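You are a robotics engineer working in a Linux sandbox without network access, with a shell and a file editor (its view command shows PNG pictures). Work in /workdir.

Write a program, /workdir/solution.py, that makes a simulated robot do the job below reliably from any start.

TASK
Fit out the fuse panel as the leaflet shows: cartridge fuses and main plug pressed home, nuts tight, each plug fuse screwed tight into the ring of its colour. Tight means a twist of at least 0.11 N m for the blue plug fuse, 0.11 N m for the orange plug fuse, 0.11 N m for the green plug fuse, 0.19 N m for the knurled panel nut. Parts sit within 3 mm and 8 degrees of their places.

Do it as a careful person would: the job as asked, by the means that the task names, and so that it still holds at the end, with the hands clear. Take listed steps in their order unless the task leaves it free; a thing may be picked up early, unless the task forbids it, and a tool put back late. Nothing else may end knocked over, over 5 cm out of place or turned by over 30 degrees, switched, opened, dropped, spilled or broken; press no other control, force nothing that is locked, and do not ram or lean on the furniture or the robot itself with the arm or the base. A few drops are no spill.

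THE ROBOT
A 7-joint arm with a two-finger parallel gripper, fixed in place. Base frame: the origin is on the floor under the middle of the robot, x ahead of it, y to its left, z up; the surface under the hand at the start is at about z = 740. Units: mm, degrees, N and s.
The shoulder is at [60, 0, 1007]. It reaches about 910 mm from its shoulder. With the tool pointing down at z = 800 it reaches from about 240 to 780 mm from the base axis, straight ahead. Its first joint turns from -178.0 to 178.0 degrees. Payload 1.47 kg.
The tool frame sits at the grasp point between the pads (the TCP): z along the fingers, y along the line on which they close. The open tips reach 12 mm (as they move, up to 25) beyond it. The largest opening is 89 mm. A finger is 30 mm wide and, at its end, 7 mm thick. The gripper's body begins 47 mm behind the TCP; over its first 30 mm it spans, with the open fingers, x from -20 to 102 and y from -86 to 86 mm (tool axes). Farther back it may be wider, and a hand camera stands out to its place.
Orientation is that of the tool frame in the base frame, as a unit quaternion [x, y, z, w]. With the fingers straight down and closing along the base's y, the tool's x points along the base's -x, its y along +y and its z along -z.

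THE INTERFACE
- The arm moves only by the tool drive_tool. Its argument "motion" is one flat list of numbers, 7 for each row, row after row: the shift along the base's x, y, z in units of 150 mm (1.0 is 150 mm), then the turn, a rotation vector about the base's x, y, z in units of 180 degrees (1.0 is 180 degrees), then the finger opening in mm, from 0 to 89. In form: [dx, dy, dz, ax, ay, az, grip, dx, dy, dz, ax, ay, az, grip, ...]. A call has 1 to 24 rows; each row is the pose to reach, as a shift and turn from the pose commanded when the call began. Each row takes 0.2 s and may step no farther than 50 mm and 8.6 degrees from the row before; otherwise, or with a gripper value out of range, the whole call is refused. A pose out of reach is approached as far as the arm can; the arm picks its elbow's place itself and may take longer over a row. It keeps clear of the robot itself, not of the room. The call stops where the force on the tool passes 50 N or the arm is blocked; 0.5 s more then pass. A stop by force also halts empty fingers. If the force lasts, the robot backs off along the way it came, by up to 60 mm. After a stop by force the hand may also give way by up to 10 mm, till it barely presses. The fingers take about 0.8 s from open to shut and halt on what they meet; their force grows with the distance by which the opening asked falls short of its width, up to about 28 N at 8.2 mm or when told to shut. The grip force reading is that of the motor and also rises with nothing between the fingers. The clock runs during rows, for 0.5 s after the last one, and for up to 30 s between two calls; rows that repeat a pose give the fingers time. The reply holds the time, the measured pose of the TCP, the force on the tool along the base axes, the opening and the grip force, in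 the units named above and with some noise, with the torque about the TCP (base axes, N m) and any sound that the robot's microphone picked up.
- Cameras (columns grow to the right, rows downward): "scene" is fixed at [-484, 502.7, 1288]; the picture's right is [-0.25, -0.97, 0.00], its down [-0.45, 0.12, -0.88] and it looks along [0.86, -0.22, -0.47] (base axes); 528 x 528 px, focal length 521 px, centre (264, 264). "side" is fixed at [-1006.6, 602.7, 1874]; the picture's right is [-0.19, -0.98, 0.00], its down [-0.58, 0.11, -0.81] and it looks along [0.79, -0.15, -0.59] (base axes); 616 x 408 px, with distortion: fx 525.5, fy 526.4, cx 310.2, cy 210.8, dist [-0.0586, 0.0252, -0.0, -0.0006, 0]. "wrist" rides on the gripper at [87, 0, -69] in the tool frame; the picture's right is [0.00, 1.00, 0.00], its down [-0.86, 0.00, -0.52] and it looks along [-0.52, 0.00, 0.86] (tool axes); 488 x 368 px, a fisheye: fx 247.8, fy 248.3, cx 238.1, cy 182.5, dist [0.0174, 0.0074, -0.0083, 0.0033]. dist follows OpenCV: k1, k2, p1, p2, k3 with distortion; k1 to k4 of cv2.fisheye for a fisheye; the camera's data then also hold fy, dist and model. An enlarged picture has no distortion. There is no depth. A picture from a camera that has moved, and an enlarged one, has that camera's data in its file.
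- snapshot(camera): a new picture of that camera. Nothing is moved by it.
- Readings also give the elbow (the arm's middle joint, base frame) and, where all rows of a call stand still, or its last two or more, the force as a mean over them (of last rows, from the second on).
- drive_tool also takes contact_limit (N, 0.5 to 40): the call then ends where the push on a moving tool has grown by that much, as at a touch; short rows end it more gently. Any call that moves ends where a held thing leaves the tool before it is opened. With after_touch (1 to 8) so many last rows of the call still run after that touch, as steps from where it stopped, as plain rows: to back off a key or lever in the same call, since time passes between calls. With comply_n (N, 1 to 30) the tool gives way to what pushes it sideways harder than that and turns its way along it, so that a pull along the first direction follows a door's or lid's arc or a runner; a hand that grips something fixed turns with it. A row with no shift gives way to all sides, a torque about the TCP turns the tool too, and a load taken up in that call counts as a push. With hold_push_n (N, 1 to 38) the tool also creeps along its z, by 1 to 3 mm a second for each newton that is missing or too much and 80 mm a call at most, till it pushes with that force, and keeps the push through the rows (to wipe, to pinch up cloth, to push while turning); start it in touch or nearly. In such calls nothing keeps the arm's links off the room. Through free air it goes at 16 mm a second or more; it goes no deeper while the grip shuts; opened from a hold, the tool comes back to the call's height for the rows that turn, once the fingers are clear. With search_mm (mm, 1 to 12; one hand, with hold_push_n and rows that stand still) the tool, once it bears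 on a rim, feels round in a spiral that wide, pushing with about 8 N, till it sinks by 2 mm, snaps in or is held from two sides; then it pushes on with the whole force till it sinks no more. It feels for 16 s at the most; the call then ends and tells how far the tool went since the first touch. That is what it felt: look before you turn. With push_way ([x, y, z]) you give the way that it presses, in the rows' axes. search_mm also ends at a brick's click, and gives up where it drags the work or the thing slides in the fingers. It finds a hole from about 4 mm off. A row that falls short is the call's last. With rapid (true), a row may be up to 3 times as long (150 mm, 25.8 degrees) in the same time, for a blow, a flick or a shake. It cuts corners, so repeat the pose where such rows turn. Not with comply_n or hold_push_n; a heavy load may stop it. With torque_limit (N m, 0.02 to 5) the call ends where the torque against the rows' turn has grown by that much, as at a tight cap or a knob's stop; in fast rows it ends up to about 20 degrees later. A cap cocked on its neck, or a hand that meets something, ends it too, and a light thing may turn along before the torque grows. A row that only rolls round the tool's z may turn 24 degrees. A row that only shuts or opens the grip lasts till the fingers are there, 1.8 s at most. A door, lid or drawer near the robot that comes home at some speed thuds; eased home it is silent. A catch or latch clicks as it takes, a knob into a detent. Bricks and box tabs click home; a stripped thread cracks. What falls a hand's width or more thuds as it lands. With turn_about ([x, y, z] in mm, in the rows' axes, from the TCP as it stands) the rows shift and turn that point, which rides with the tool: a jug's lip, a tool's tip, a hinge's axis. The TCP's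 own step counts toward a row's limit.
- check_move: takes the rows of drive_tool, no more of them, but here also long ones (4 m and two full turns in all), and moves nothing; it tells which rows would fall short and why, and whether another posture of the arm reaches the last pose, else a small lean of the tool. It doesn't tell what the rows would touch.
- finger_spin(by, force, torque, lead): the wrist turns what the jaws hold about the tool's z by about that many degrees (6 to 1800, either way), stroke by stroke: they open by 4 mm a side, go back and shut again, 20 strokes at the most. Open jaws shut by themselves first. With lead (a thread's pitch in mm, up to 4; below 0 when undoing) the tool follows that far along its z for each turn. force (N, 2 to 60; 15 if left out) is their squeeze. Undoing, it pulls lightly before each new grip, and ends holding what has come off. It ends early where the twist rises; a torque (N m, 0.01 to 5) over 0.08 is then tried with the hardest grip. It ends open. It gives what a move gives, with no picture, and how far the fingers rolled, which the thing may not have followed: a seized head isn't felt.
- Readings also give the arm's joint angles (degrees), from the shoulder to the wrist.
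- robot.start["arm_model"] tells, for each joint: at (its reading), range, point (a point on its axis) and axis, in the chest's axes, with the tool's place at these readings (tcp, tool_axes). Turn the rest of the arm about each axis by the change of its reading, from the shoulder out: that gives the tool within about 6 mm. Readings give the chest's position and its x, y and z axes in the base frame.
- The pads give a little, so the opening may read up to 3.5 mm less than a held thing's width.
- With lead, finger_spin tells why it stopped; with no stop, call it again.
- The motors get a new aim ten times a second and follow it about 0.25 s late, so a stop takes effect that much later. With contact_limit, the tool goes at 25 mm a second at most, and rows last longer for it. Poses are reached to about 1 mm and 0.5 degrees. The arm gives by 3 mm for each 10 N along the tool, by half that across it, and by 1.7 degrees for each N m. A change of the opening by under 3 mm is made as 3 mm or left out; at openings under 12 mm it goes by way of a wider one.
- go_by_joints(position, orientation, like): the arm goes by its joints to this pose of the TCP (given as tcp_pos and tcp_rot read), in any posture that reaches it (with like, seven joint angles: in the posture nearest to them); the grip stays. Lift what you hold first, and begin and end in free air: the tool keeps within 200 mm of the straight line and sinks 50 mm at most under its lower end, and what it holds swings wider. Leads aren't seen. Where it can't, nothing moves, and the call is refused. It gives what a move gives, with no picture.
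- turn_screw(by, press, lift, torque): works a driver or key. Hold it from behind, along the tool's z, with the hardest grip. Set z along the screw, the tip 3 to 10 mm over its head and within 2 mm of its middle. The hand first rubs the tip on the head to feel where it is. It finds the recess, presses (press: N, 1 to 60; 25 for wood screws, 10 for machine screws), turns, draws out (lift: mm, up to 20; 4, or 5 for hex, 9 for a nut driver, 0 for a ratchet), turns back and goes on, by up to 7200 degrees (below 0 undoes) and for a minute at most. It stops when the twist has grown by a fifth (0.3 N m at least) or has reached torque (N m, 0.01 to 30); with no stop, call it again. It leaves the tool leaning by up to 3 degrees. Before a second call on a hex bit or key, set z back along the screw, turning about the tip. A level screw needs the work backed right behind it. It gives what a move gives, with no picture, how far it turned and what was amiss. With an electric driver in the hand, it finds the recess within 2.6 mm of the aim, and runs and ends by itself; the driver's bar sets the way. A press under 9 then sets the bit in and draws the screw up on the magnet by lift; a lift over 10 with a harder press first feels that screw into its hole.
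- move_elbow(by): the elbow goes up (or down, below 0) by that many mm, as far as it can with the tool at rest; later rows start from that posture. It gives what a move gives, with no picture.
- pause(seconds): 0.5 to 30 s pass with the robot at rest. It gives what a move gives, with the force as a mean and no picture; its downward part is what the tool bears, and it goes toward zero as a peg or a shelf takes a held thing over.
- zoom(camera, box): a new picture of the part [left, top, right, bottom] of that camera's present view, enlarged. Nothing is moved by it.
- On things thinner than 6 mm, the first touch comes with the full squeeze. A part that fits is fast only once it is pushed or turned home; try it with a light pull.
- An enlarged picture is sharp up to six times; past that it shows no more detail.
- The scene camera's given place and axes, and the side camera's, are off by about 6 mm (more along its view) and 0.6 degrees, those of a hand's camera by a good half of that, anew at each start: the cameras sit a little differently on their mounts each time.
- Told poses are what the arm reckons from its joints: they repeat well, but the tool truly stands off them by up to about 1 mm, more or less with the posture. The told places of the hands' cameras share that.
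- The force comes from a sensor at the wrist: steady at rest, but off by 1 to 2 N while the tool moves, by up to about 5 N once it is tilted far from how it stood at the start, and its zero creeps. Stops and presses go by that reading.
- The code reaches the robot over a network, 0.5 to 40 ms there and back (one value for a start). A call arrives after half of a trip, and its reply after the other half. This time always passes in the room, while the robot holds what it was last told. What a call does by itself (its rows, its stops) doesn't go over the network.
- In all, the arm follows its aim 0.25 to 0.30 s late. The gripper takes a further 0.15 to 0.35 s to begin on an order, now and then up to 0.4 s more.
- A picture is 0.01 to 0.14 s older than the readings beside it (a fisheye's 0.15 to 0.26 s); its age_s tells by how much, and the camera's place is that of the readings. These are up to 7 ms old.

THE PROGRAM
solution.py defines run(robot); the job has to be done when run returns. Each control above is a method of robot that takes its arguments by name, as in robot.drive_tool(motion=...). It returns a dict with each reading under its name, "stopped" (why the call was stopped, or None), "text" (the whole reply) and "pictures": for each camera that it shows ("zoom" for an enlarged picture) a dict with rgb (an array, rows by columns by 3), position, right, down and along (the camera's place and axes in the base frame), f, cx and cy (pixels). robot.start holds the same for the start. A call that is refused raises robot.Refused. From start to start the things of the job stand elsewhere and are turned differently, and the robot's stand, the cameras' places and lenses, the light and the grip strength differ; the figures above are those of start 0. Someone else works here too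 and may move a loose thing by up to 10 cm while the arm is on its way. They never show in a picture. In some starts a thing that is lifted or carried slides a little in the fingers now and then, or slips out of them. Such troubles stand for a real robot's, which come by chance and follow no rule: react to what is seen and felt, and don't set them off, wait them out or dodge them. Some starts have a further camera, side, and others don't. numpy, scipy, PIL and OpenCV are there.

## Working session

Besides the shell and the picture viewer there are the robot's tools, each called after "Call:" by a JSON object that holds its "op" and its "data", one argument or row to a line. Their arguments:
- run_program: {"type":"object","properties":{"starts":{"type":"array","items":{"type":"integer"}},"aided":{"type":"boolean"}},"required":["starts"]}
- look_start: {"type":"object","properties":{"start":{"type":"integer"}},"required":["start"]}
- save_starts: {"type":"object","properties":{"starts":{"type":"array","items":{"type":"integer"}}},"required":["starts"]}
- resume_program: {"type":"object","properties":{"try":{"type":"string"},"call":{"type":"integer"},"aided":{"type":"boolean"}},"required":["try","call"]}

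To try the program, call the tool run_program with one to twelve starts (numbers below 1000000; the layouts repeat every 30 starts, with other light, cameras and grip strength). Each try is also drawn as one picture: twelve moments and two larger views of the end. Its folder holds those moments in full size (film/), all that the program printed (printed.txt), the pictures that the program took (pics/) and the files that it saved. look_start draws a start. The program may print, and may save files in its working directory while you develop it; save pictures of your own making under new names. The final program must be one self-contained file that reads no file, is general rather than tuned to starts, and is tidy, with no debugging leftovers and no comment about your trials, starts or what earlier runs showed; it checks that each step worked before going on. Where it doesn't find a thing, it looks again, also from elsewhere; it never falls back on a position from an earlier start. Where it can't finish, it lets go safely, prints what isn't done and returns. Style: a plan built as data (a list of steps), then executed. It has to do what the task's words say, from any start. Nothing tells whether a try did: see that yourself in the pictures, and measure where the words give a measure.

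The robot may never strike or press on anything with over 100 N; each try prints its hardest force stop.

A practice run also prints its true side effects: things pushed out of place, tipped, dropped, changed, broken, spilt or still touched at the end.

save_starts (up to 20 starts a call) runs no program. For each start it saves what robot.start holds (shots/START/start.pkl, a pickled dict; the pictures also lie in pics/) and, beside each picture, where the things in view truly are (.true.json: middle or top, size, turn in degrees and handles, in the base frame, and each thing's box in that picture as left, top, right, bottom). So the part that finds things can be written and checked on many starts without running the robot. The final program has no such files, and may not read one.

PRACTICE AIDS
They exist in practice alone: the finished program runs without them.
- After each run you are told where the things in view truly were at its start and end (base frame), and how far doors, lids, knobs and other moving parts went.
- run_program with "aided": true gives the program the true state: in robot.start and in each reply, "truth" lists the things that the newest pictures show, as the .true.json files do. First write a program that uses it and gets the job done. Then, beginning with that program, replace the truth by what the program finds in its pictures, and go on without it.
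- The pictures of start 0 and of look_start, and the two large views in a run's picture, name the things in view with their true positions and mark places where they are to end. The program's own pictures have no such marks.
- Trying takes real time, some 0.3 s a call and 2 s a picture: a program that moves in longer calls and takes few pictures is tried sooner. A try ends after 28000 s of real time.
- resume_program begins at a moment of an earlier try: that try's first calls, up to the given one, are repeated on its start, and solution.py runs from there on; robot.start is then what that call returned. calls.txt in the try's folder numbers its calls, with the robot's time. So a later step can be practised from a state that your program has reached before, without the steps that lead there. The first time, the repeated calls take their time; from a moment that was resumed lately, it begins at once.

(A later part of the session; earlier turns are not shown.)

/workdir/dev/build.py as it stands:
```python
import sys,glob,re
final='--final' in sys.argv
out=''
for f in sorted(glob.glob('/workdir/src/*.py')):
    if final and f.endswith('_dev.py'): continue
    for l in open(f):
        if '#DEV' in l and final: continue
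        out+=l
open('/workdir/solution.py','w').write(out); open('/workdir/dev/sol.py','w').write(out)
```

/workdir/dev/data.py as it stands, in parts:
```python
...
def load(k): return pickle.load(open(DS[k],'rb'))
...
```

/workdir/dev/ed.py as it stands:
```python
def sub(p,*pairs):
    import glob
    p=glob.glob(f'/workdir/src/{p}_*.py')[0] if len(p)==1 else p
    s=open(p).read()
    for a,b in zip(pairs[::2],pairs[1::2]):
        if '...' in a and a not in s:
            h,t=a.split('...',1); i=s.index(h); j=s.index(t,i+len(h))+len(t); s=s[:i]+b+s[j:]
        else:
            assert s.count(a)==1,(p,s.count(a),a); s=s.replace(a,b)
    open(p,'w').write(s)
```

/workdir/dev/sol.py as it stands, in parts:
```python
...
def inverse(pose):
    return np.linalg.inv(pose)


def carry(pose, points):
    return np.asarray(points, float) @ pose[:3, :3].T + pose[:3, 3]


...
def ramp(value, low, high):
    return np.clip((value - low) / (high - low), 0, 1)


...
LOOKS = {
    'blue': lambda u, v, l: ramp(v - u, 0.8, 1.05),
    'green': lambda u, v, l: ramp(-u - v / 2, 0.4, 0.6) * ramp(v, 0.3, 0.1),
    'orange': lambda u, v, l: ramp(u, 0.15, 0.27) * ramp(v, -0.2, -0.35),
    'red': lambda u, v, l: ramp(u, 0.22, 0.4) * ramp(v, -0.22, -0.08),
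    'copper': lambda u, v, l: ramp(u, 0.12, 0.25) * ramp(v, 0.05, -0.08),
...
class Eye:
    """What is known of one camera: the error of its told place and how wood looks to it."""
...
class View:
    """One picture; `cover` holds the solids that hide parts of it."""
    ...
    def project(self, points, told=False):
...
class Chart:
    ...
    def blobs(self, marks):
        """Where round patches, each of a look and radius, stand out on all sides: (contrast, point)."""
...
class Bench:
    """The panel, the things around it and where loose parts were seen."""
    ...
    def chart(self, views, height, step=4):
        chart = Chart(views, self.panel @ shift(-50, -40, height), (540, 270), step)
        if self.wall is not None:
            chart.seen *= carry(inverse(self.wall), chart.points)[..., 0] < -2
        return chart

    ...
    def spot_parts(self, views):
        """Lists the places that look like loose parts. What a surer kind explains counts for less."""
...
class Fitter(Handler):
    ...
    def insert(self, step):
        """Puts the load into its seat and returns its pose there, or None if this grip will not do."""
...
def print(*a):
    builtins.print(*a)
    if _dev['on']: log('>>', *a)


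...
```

```bash
cd /workdir/dev; cat > /tmp/v1.py <<'E'
import sys; sys.path.insert(0,'/workdir/dev')
from data import *
def loadk(f):
    K=pickle.load(open(f,'rb')); eye=S.Eye(K['views'][0][0]); eye.fix=K['fix']; eye.wood=K['wood']
    return K,[S.View(p,eye,c) for p,c in K['views']]
if __name__=='__main__':
  rows=[]
  for k in ('k097','k123','k175'):
    K,views=loadk(f'/workdir/runs/050_start84/{k}_survey.pkl')
    pt=S.carry(K['panel'],(105,-82,18)); r=[]
    for v in views:
        u=v.project(pt).round().astype(int); im=np.pad(v.picture['rgb'],((60,60),(60,60),(0,0)))
        u=np.clip(u,0,[487,367]); r.append(cv2.resize(im[u[1]+20:u[1]+100,u[0]+20:u[0]+100],None,fx=3,fy=3,interpolation=cv2.INTER_CUBIC))
    rows.append(np.hstack(r))
  cv2.imwrite('/workdir/pics/t.png',np.vstack(rows)[:,:,::-1])
E
python3 /tmp/v1.py; grep -n "def plug_fuse" -A12 ../src/b_shapes.py
```

```text
106:def plug_fuse(colour):
107-    return [('brass', lathe((4.5, -18), (9.8, -15), (12.9, -12), (12.9, 3.8))),
108-            (colour, lathe((16.3, 3.8), (16.3, 16.5), (15.1, 18))),
109-            ('label', lathe((9.6, 18.3)))]
110-
111-
112-BOARD = [
113-    ('pine', slab((-58, 58), (-125, 125), (0, 8))),
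114-    (None, slab((-31, 31), (61, 121), (0, 24))),
115-    *[('dark', lathe((3.5, 24), at=(0, y))) for y in (80, 102)],
116-    *[(None, slab(xs, (y - 10, y + 10), (0, 14))) for y in (18.5, -29) for xs in ((-24, -15), (15, 24))],
117-]
118-BOARD_SIGN = [(None, slab((-50, 50), (-70, 60), (0,))),
```

View /workdir/pics/t.png

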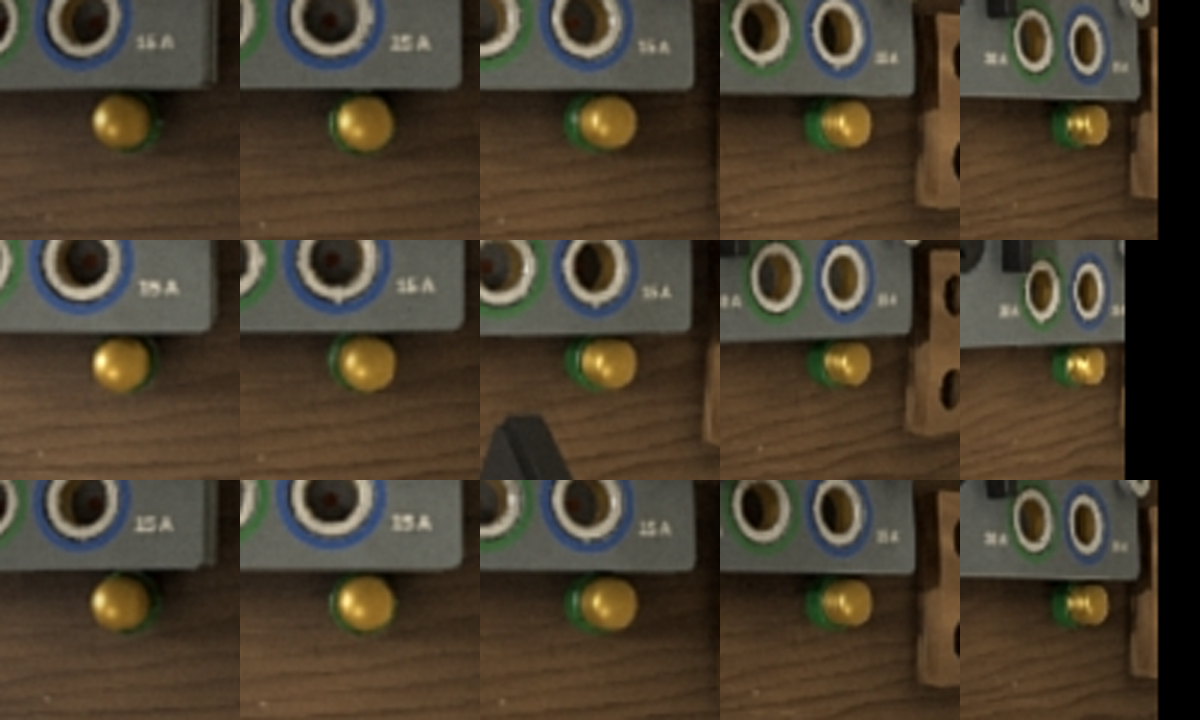

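```bash
cd /workdir; cat > /tmp/e1.py <<'E'
import sys; sys.path.insert(0,'/workdir/dev')
from ed import sub
sub('d', "marks=[[(colour, 16)]],", "marks=[[(colour, 16)], [('brass', 12)]],")
E
python3 /tmp/e1.py; python3 dev/build.py; cat > /tmp/v2.py <<'E'
import sys; sys.path.insert(0,'/workdir/dev'); sys.path.insert(0,'/tmp')
from v1 import *
KINDS={k.name:k for k in S.KINDS+[S.PANEL_COVER]}
for f in sys.argv[1:]:
    K,views=loadk(f); b=S.Bench(K['panel']); b.fitted={t:(KINDS[n],p) for t,(n,p) in K['fitted'].items()}
    b.spot_parts(views)
    print(f[5:28],[(s.kind.name[:2],round(float(s.contrast),2),*S.carry(S.inverse(b.panel),s.point)[:2].round().astype(int).tolist()) for s in b.sightings if 'plug fuse' in s.kind.name and s.contrast>.03])
E
python3 /tmp/v2.py runs/050_start84/k*.pkl runs/050_start85/k*.pkl runs/050_start87/k*.pkl | cut -c1-420
grep -h "examine" runs/0[3-5]*/log.txt | awk '{for(i=1;i<=NF;i++) if($i=="at"){q=$(i-1); if(q>=0.33&&q<0.56) print}}' | cut -c1-100 | sort -k3,4 | head -70
```

```text
050_start84/k002_survey [('bl', 0.58, 345, -48), ('bl', 0.57, 302, -205), ('bl', 0.09, 60, -200), ('bl', 0.08, 62, -168), ('bl', 0.07, 5, -115), ('bl', 0.11, -233, -48), ('bl', 0.11, -233, -95), ('bl', 0.09, 272, -198), ('or', 0.45, 200, -168), ('or', 0.05, -120, 22), ('or', 0.04, -120, -28), ('or', 0.11, -233, -48), ('or', 0.11, -233, -95), ('or', 0.09, 272, -198), ('gr', 0.57, 212, 45), ('gr', 0.2, -503, -140), ('g
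050_start84/k007_survey [('bl', 0.6, 345, -48), ('bl', 0.59, 303, -205), ('bl', 0.09, -432, 40), ('bl', 0.08, 5, -110), ('bl', 0.07, 65, -165), ('bl', 0.17, -450, -278), ('bl', 0.11, -235, -90), ('bl', 0.11, -232, -45), ('bl', 0.11, 175, -160), ('or', 0.48, 200, -168), ('or', 0.05, -120, 25), ('or', 0.04, -120, -28), ('or', 0.17, -450, -278), ('or', 0.11, -235, -90), ('or', 0.11, -232, -45), ('or', 0.11, 175, -160), 
050_start84/k077_survey [('bl', 0.52, 303, -205), ('bl', 0.03, 75, -15), ('bl', 0.03, 105, -47), ('bl', 0.08, -422, 45), ('bl', 0.22, 210, 25), ('bl', 0.08, 273, -200), ('bl', 0.06, -505, -307), ('or', 0.17, -527, -282), ('or', 0.06, 210, 25), ('or', 0.08, 273, -200), ('or', 0.06, -505, -307), ('gr', 0.19, 228, 15), ('gr', 0.2, -500, -140), ('gr', 0.08, 273, -200), ('gr', 0.06, -505, -307)]
050_start84/k097_survey [('bl', 0.56, 302, -205), ('bl', 0.03, 75, -15), ('bl', 0.03, 75, -48), ('bl', 0.27, 105, -83), ('bl', 0.16, -522, -308), ('bl', 0.08, 270, -198), ('or', 0.08, 105, -83), ('or', 0.16, -522, -308), ('or', 0.08, 270, -198), ('gr', 0.21, -500, -140), ('gr', 0.2, -503, -90), ('gr', 0.08, 105, -83), ('gr', 0.16, -522, -308), ('gr', 0.08, 270, -198)]
050_start84/k123_survey [('bl', 0.61, 303, -205), ('bl', 0.1, -432, 40), ('bl', 0.26, 103, -83), ('bl', 0.15, -452, -278), ('bl', 0.08, 273, -193), ('or', 0.08, 103, -83), ('or', 0.15, -452, -278), ('or', 0.08, 273, -193), ('gr', 0.19, -505, -135), ('gr', 0.19, -505, -88), ('gr', 0.08, 103, -83), ('gr', 0.15, -452, -278), ('gr', 0.08, 273, -193)]
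050_start84/k149_survey [('bl', 0.52, 302, -205), ('bl', 0.03, 75, -15), ('bl', 0.08, -430, 42), ('bl', 0.26, 105, -85), ('bl', 0.08, 272, -200), ('bl', 0.05, -405, -298), ('or', 0.07, -505, -285), ('or', 0.08, 105, -85), ('or', 0.08, 272, -200), ('or', 0.05, -405, -298), ('gr', 0.2, -500, -140), ('gr', 0.2, -500, -93), ('gr', 0.08, 105, -85), ('gr', 0.08, 272, -200), ('gr', 0.05, -405, -298)]
050_start84/k175_survey [('bl', 0.56, 302, -205), ('bl', 0.03, 75, -15), ('bl', 0.03, 105, -47), ('bl', 0.27, 105, -82), ('bl', 0.16, -522, -307), ('bl', 0.09, 270, -197), ('or', 0.08, 105, -82), ('or', 0.16, -522, -307), ('or', 0.09, 270, -197), ('gr', 0.22, -498, -140), ('gr', 0.19, 80, -82), ('gr', 0.08, 105, -82), ('gr', 0.16, -522, -307), ('gr', 0.09, 270, -197)]
050_start84/k203_survey [('bl', 0.58, 303, -205), ('bl', 0.03, 75, -15), ('bl', 0.03, 105, -47), ('bl', 0.26, 103, -82), ('bl', 0.17, -452, -280), ('bl', 0.07, 275, -192), ('or', 0.08, 103, -82), ('or', 0.17, -452, -280), ('or', 0.07, 275, -192), ('gr', 0.2, 78, -80), ('gr', 0.2, -505, -135), ('gr', 0.08, 103, -82), ('gr', 0.17, -452, -280), ('gr', 0.07, 275, -192)]
050_start84/k211_survey [('bl', 0.53, 305, -205), ('bl', 0.03, 105, -48), ('bl', 0.03, 75, -15), ('bl', 0.07, -430, 40), ('bl', 0.25, 100, -88), ('bl', 0.07, 273, -200), ('bl', 0.03, -500, -280), ('bl', 0.03, -410, -300), ('or', 0.1, -532, -285), ('or', 0.08, 100, -88), ('or', 0.07, 273, -200), ('or', 0.03, -500, -280), ('or', 0.03, -410, -300), ('gr', 0.2, -500, -140), ('gr', 0.2, -500, -95), ('gr', 0.08, 100, -88),
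050_start84/k237_survey [('bl', 0.56, 302, -205), ('bl', 0.03, 75, -15), ('bl', 0.27, 97, -85), ('bl', 0.16, -518, -308), ('bl', 0.09, 272, -195), ('or', 0.08, 97, -85), ('or', 0.16, -518, -308), ('or', 0.09, 272, -195), ('gr', 0.22, -500, -140), ('gr', 0.06, 75, -85), ('gr', 0.16, -518, -308), ('gr', 0.09, 272, -195)]
050_start84/k245_survey [('bl', 0.59, 303, -205), ('bl', 0.25, 98, -120), ('bl', 0.16, -450, -277), ('bl', 0.07, 275, -192), ('or', 0.08, 98, -120), ('or', 0.16, -450, -277), ('or', 0.07, 275, -192), ('gr', 0.21, 70, -115), ('gr', 0.19, -505, -135), ('gr', 0.08, 98, -120), ('gr', 0.16, -450, -277), ('gr', 0.07, 275, -192)]
050_start84/k259_survey [('bl', 0.53, 302, -205), ('bl', 0.03, 75, -15), ('bl', 0.08, -430, 40), ('bl', 0.19, 160, -158), ('bl', 0.08, 273, -200), ('bl', 0.05, -408, -295), ('bl', 0.05, -502, -280), ('or', 0.11, -525, -288), ('or', 0.07, -405, -282), ('or', 0.19, 160, -158), ('or', 0.08, 273, -200), ('gr', 0.48, 153, -175), ('gr', 0.21, -500, -142), ('gr', 0.08, 273, -200), ('gr', 0.05, -408, -295), ('gr', 0.05, -502
050_start84/k288_survey [('bl', 0.07, -430, 40), ('bl', 0.16, -518, -308), ('bl', 0.05, -418, -275), ('or', 0.16, -518, -308), ('or', 0.05, -418, -275), ('gr', 0.22, -500, -140), ('gr', 0.16, -518, -308), ('gr', 0.05, -418, -275)]
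050_start85/k002_survey [('bl', 0.55, 222, 38), ('bl', 0.44, 255, -232), ('bl', 0.09, 60, -198), ('bl', 0.09, 62, -165), ('bl', 0.08, -433, 40), ('bl', 0.07, 10, -110), ('bl', 0.18, -515, -308), ('bl', 0.13, 355, -185), ('bl', 0.1, 322, 80), ('bl', 0.1, -228, -48), ('bl', 0.1, -228, -95), ('or', 0.55, 342, 90), ('or', 0.06, -118, 22), ('or', 0.05, -118, -30), ('or', 0.06, 262, -212), ('or', 0.18, -515, -308), ('or', 
050_start87/k002_survey [('bl', 0.57, 357, -140), ('bl', 0.52, 200, 42), ('bl', 0.07, 95, -172), ('bl', 0.07, -432, 35), ('bl', 0.18, -515, -307), ('bl', 0.11, 318, -68), ('bl', 0.09, -228, -45), ('bl', 0.09, 332, -197), ('bl', 0.08, -225, -90), ('bl', 0.07, 325, -135), ('or', 0.49, 340, -68), ('or', 0.05, -120, 22), ('or', 0.04, -123, -28), ('or', 0.18, -515, -307), ('or', 0.09, -228, -45), ('or', 0.09, 332, -197), 
050_start87/k019_survey [('bl', 0.63, 355, -140), ('bl', 0.53, 200, 40), ('bl', 0.16, 28, -92), ('bl', 0.12, 58, -80), ('bl', 0.1, 87, -132), ('bl', 0.08, -435, 40), ('bl', 0.19, 333, -195), ('bl', 0.15, 325, -135), ('bl', 0.12, 317, -65), ('or', 0.52, 338, -68), ('or', 0.07, 92, -87), ('or', 0.19, 333, -195), ('or', 0.15, 325, -135), ('gr', 0.71, 355, -205), ('gr', 0.21, -508, -132), ('gr', 0.19, 333, -195), ('gr', 
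1220/1643 examine green plug fuse 0.49 at [106.8 -83.2  17.7] tilt 179.7
1284/1706 examine green plug fuse 0.55 at [104.4 -80.5  22.9] tilt 178.8
1288/1712 examine green plug fuse 0.52 at [107.1 -83.2  17.9] tilt 179.2
1096/2330 examine main plug 0.48 at [-49.3   3.   44.4] tilt 110.8
1102/2343 examine main plug 0.34 at [-45.2   1.   33.2] tilt 179.3
528/1156 examine nut 0.34 at [ 84.2 -39.6  35.4] tilt 140.4
416/962 examine nut 0.41 at [-175.7   27.8   10.4] tilt 90.6
640/1355 examine nut 0.41 at [346.5 -39.    0.3] tilt 66.3
572/971 examine nut 0.52 at [-129.6 -128.7   11.8] tilt 92.4
243/469 examine nut 0.53 at [-131.5 -149.3   10. ] tilt 92.8
411/953 examine nut 0.53 at [-178.4   28.3    9.6] tilt 15.4
452/527 examine nut 0.53 at [  49.8 -129.9   11.7] tilt 91.3
479/552 examine nut 0.53 at [  46.7 -133.7    7. ] tilt 103.2
652/1374 examine nut 0.53 at [-176.2   28.3    9.8] tilt 15.3
307/441 examine nut 0.54 at [-371.7 -149.6   10.8] tilt 92.3
302/434 examine nut 0.55 at [-371.8 -149.5   10.6] tilt 92.6
462/778 examine nut 0.55 at [-133.4 -149.8   10.6] tilt 89.9
```

```bash
cd /workdir; cat > /tmp/v3.py <<'E'
import sys; sys.path.insert(0,'/workdir/dev'); sys.path.insert(0,'/tmp')
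from v1 import *
import glob
S.LOOKS['g1']=lambda u,v,l: S.LOOKS['brass'](u,v,l)*S.ramp(l,0.0,0.4)
S.LOOKS['g2']=lambda u,v,l: S.ramp(v + 1.3 * u, -0.35, -0.55) * S.ramp(np.abs(u), 0.33, 0.2)*S.ramp(l,-0.1,0.3)
fs=sorted(glob.glob('runs/050_start84/k*.pkl'))[2:11:2]+sorted(glob.glob('runs/04[23]*/k002*.pkl'))[::2]
for f in fs:
    K,views=loadk(f); b=S.Bench(K['panel']); ch=b.chart(views,30,2.5)
    for g in ('g1','g2'):
        print(f[5:21],g,[(round(float(c),2),*S.carry(S.inverse(b.panel),p)[:2].round().astype(int).tolist()) for c,p in sorted(ch.blobs([(g,12)]),key=lambda b:-b[0])[:5]])
E
python3 /tmp/v3.py
```

```text
050_start84/k077 g1 [(0.43, 210, 25), (0.08, 275, -200)]
050_start84/k077 g2 [(0.38, 210, 25)]
050_start84/k123 g1 [(0.63, 105, -85), (0.11, 275, -193)]
050_start84/k123 g2 [(0.55, 105, -83)]
050_start84/k175 g1 [(0.51, 102, -85), (0.1, 272, -197)]
050_start84/k175 g2 [(0.49, 102, -85)]
050_start84/k211 g1 [(0.53, 98, -88), (0.07, 275, -200)]
050_start84/k211 g2 [(0.5, 98, -88)]
050_start84/k245 g1 [(0.73, 98, -122), (0.08, 280, -195)]
050_start84/k245 g2 [(0.59, 98, -120)]
042_start50/k002 g1 [(0.17, -273, -103), (0.17, -273, -100), (0.15, -230, -98), (0.14, -275, -58), (0.14, -278, -55)]
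042_start50/k002 g2 []
042_start52/k002 g1 [(0.15, -250, -38), (0.15, -250, -35), (0.15, -292, -48), (0.15, -292, -45), (0.15, -290, -45)]
042_start52/k002 g2 [(0.08, 330, -8)]
042_start54/k002 g1 [(0.14, -278, -48), (0.14, -278, -45), (0.14, -275, -45), (0.13, -233, -45), (0.13, -235, -92)]
042_start54/k002 g2 []
042_start56/k002 g1 [(0.17, -272, -53), (0.17, -272, -50), (0.17, -270, -50), (0.17, -272, -100), (0.17, -275, -98)]
042_start56/k002 g2 [(0.07, -270, -55), (0.07, -272, -53), (0.07, -270, -53), (0.07, -268, -53), (0.07, -275, -50)]
042_start58/k002 g1 [(0.13, -265, -62), (0.13, -265, -60), (0.12, -222, -63), (0.12, -222, -60), (0.11, -265, -110)]
042_start58/k002 g2 []
043_start80/k002 g1 [(0.19, -230, -98), (0.17, -272, -102), (0.17, -275, -100), (0.17, -272, -100), (0.17, -273, -98)]
043_start80/k002 g2 [(0.09, -228, -100)]
043_start82/k002 g1 [(0.14, 330, -8), (0.13, -250, -35), (0.12, -300, 0), (0.12, -290, -48), (0.12, -293, -45)]
043_start82/k002 g2 []
043_start84/k002 g1 [(0.14, -277, -92), (0.14, -277, -90), (0.14, -233, -47), (0.13, -277, -48), (0.13, -278, -45)]
043_start84/k002 g2 []
043_start86/k002 g1 [(0.15, -273, -98), (0.15, -270, -50), (0.14, -227, -50), (0.13, -227, -98), (0.12, 313, -168)]
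043_start86/k002 g2 []
043_start88/k002 g1 [(0.16, -268, -108), (0.16, -265, -108), (0.15, -223, -62), (0.15, -265, -62), (0.15, -265, -60)]
043_start88/k002 g2 [(0.07, -223, -62), (0.07, -220, -62), (0.07, -223, -60)]
```

```bash
cd /workdir; cat > /tmp/e1.py <<'E'
import sys; sys.path.insert(0,'/workdir/dev')
from ed import sub
sub('d', "[('brass', 12)]],", "[('gleam', 12)]],")
sub('c', "    'grey': lambda", "    'gleam': lambda u, v, l: LOOKS['brass'](u, v, l) * ramp(l, 0, 0.4),\n    'grey': lambda")
sub('g', "((24, 0.3), (10, 0.5))", "((24, 0.3), (10, 0.45))")
sub('h', "ATTEMPTS = 12", "ATTEMPTS = 16")
E
python3 /tmp/e1.py; python3 dev/build.py; python3 /tmp/v2.py runs/050_start84/k{002,077,097,123}*.pkl runs/050_start85/k*.pkl runs/050_start87/k*.pkl | cut -c1-420; grep -n "def drive_tool" -A40 dev/mock.py | cut -c1-240
```

```text
050_start84/k002_survey [('bl', 0.58, 345, -48), ('bl', 0.57, 302, -205), ('bl', 0.09, 60, -200), ('bl', 0.08, 62, -168), ('bl', 0.07, 5, -115), ('bl', 0.05, -235, -92), ('or', 0.45, 200, -168), ('or', 0.05, -120, 22), ('or', 0.04, -120, -28), ('or', 0.05, -235, -92), ('gr', 0.57, 212, 45), ('gr', 0.2, -503, -140), ('gr', 0.05, -235, -92)]
050_start84/k077_survey [('bl', 0.52, 303, -205), ('bl', 0.03, 75, -15), ('bl', 0.03, 105, -47), ('bl', 0.08, -422, 45), ('bl', 0.13, 210, 25), ('or', 0.17, -527, -282), ('or', 0.13, 210, 25), ('gr', 0.63, 228, 15), ('gr', 0.2, -500, -140)]
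050_start84/k097_survey [('bl', 0.56, 302, -205), ('bl', 0.03, 75, -15), ('bl', 0.03, 75, -48), ('bl', 0.15, 103, -85), ('bl', 0.04, 272, -198), ('or', 0.15, 103, -85), ('or', 0.04, 272, -198), ('gr', 0.21, -500, -140), ('gr', 0.2, -503, -90), ('gr', 0.15, 103, -85), ('gr', 0.04, 272, -198)]
050_start84/k123_survey [('bl', 0.61, 303, -205), ('bl', 0.1, -432, 40), ('bl', 0.19, 105, -85), ('bl', 0.03, 275, -193), ('or', 0.19, 105, -85), ('or', 0.03, 275, -193), ('gr', 0.19, -505, -135), ('gr', 0.19, -505, -88), ('gr', 0.19, 105, -85), ('gr', 0.03, 275, -193)]
050_start85/k002_survey [('bl', 0.55, 222, 38), ('bl', 0.44, 255, -232), ('bl', 0.09, 60, -198), ('bl', 0.09, 62, -165), ('bl', 0.08, -433, 40), ('bl', 0.07, 10, -110), ('bl', 0.07, 350, -185), ('or', 0.55, 342, 90), ('or', 0.06, -118, 22), ('or', 0.05, -118, -30), ('or', 0.07, 350, -185), ('gr', 0.71, 375, -190), ('gr', 0.22, -500, -140), ('gr', 0.07, 350, -185)]
050_start87/k002_survey [('bl', 0.57, 357, -140), ('bl', 0.52, 200, 42), ('bl', 0.07, 95, -172), ('bl', 0.07, -432, 35), ('bl', 0.04, -225, -90), ('or', 0.49, 340, -68), ('or', 0.05, -120, 22), ('or', 0.04, -123, -28), ('or', 0.04, -225, -90), ('gr', 0.63, 355, -205), ('gr', 0.21, -505, -138), ('gr', 0.04, -225, -90)]
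050_start87/k019_survey [('bl', 0.63, 355, -140), ('bl', 0.53, 200, 40), ('bl', 0.16, 28, -92), ('bl', 0.12, 58, -80), ('bl', 0.1, 87, -132), ('bl', 0.08, -435, 40), ('bl', 0.08, 330, -198), ('or', 0.52, 338, -68), ('or', 0.07, 92, -87), ('or', 0.08, 330, -198), ('gr', 0.71, 355, -205), ('gr', 0.21, -508, -132), ('gr', 0.08, 330, -198)]
29:    def drive_tool(s,motion,contact_limit=None,torque_limit=None):
30-        rows=np.array(motion).reshape(-1,7); assert len(rows)<=24; T0=last=s.T; txt=''; s.t+=.5; stop=None; s.tw=0
31-        for r in rows:
32-            T=shift(*r[:3]*150)@turned(T0,spin(*r[3:6]*180)); tb=turn_between(last,T); roll=np.linalg.norm(np.cross(tb,last[:3,2]))<.5 and apart(T,last)<1
33-            if apart(T,last)>50 or np.linalg.norm(tb)>(24.01 if roll else 8.6): raise Refused(f'row {apart(T,last)} {tb}')
34-            s.t+=max(.2,apart(T,last)/25 if contact_limit else 0); last=T
35-            if posture(T)[0]>649: builtins.print('OUT OF REACH',posture(T)[0]); return s.reply(None,'out of reach')
36-            s.j7+=wrap(posture(T).roll-s.j7)
37-            if abs(s.j7)>175: builtins.print('J7',s.j7)
38-            if r[6]==0 and not s.held and s.w>0:
39-                p=min(s.parts,key=lambda p:np.linalg.norm(p[1][:3,3]-carry(T,(0,0,22)))); s.t+=1
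40-                if np.linalg.norm(p[1][:3,3]-carry(T,(0,0,22)))<20:
41-                    s.held=(p,inverse(T)@p[1]); s.w=min(p[0].grips,key=lambda g:abs(g.width-s.w+10)+100*abs(abs(g.tool[2,1])-abs((inverse(p[1])@T)[2,1]))).width
42-                else: s.w=0
43-            elif r[6]>0: s.held=None; s.t+=(s.w!=r[6]); s.w=r[6]
44-            s.F=0
45-            if s.held:
46-                p,h=s.held; P=T@h; st=s.seat(P); Z=s.panel@st.seat
47-                if np.hypot(*(P-Z)[:2,3])<3:
48-                    rest=Z[2,3]+{'nut':5.7,'cov':0,'car':4,'mai':8}.get(p[0].name[:3],5)
49-                    if contact_limit and P[2,3]<rest: T=shift(z=rest-P[2,3])@T; stop='touch'
50-                    if p[0] is PLUG and P[2,3]<rest+1: s.F=12
51-                    if isinstance(st.fasten,Screw) and P[2,3]<Z[2,3]: s.tw=.02*(Z[2,3]-P[2,3])/st.fasten.pitch*360+.3*(len(rows)==1 and Z[2,3]-P[2,3]>.01); stop='torque' if torque_limit and s.tw>.1 else None
52-                low=carry(T@h,p[0].points)[:,2].min()
53-                if low<739.9: T=shift(z=740-low)@T; stop='touch' if contact_limit else None
54-                p[1]=T@h
55-            elif s.w==0:
56-                p=min(s.parts,key=lambda p:np.linalg.norm(p[1][:3,3]-carry(T,(0,0,32)))); Z=s.panel@s.seat(p[1]).seat
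57-                if apart(Z,p[1])<10:
58-                    top=carry(Z,p[0].points)[:,2].max()+tip_reach(0)
59-                    if T[2,3]<top: T=shift(z=top-T[2,3])@T; s.F=40; p[1][2,3]=Z[2,3]; txt='heard: snap'; stop='touch' if contact_limit else None
60-            s.T=T
61-            if stop: break
62-        return s.reply(stop,txt)
63-    def pic(s,name):
64-        s.pics+=1; C=s.T@s.mount
65-        return dict(pictures={name:{**s.start['pictures']['wrist'],'position':C[:3,3],'right':C[:3,0],'down':C[:3,1],'along':C[:3,2]}})
66-    def snapshot(s,camera): return s.pic('wrist')
67-    def zoom(s,camera,box): return s.pic('zoom')
68-def go(k):
69-    R=Mock(k); D=R.D; cal=pickle.load(open('/workdir/dev/cal.pkl','rb'))
```

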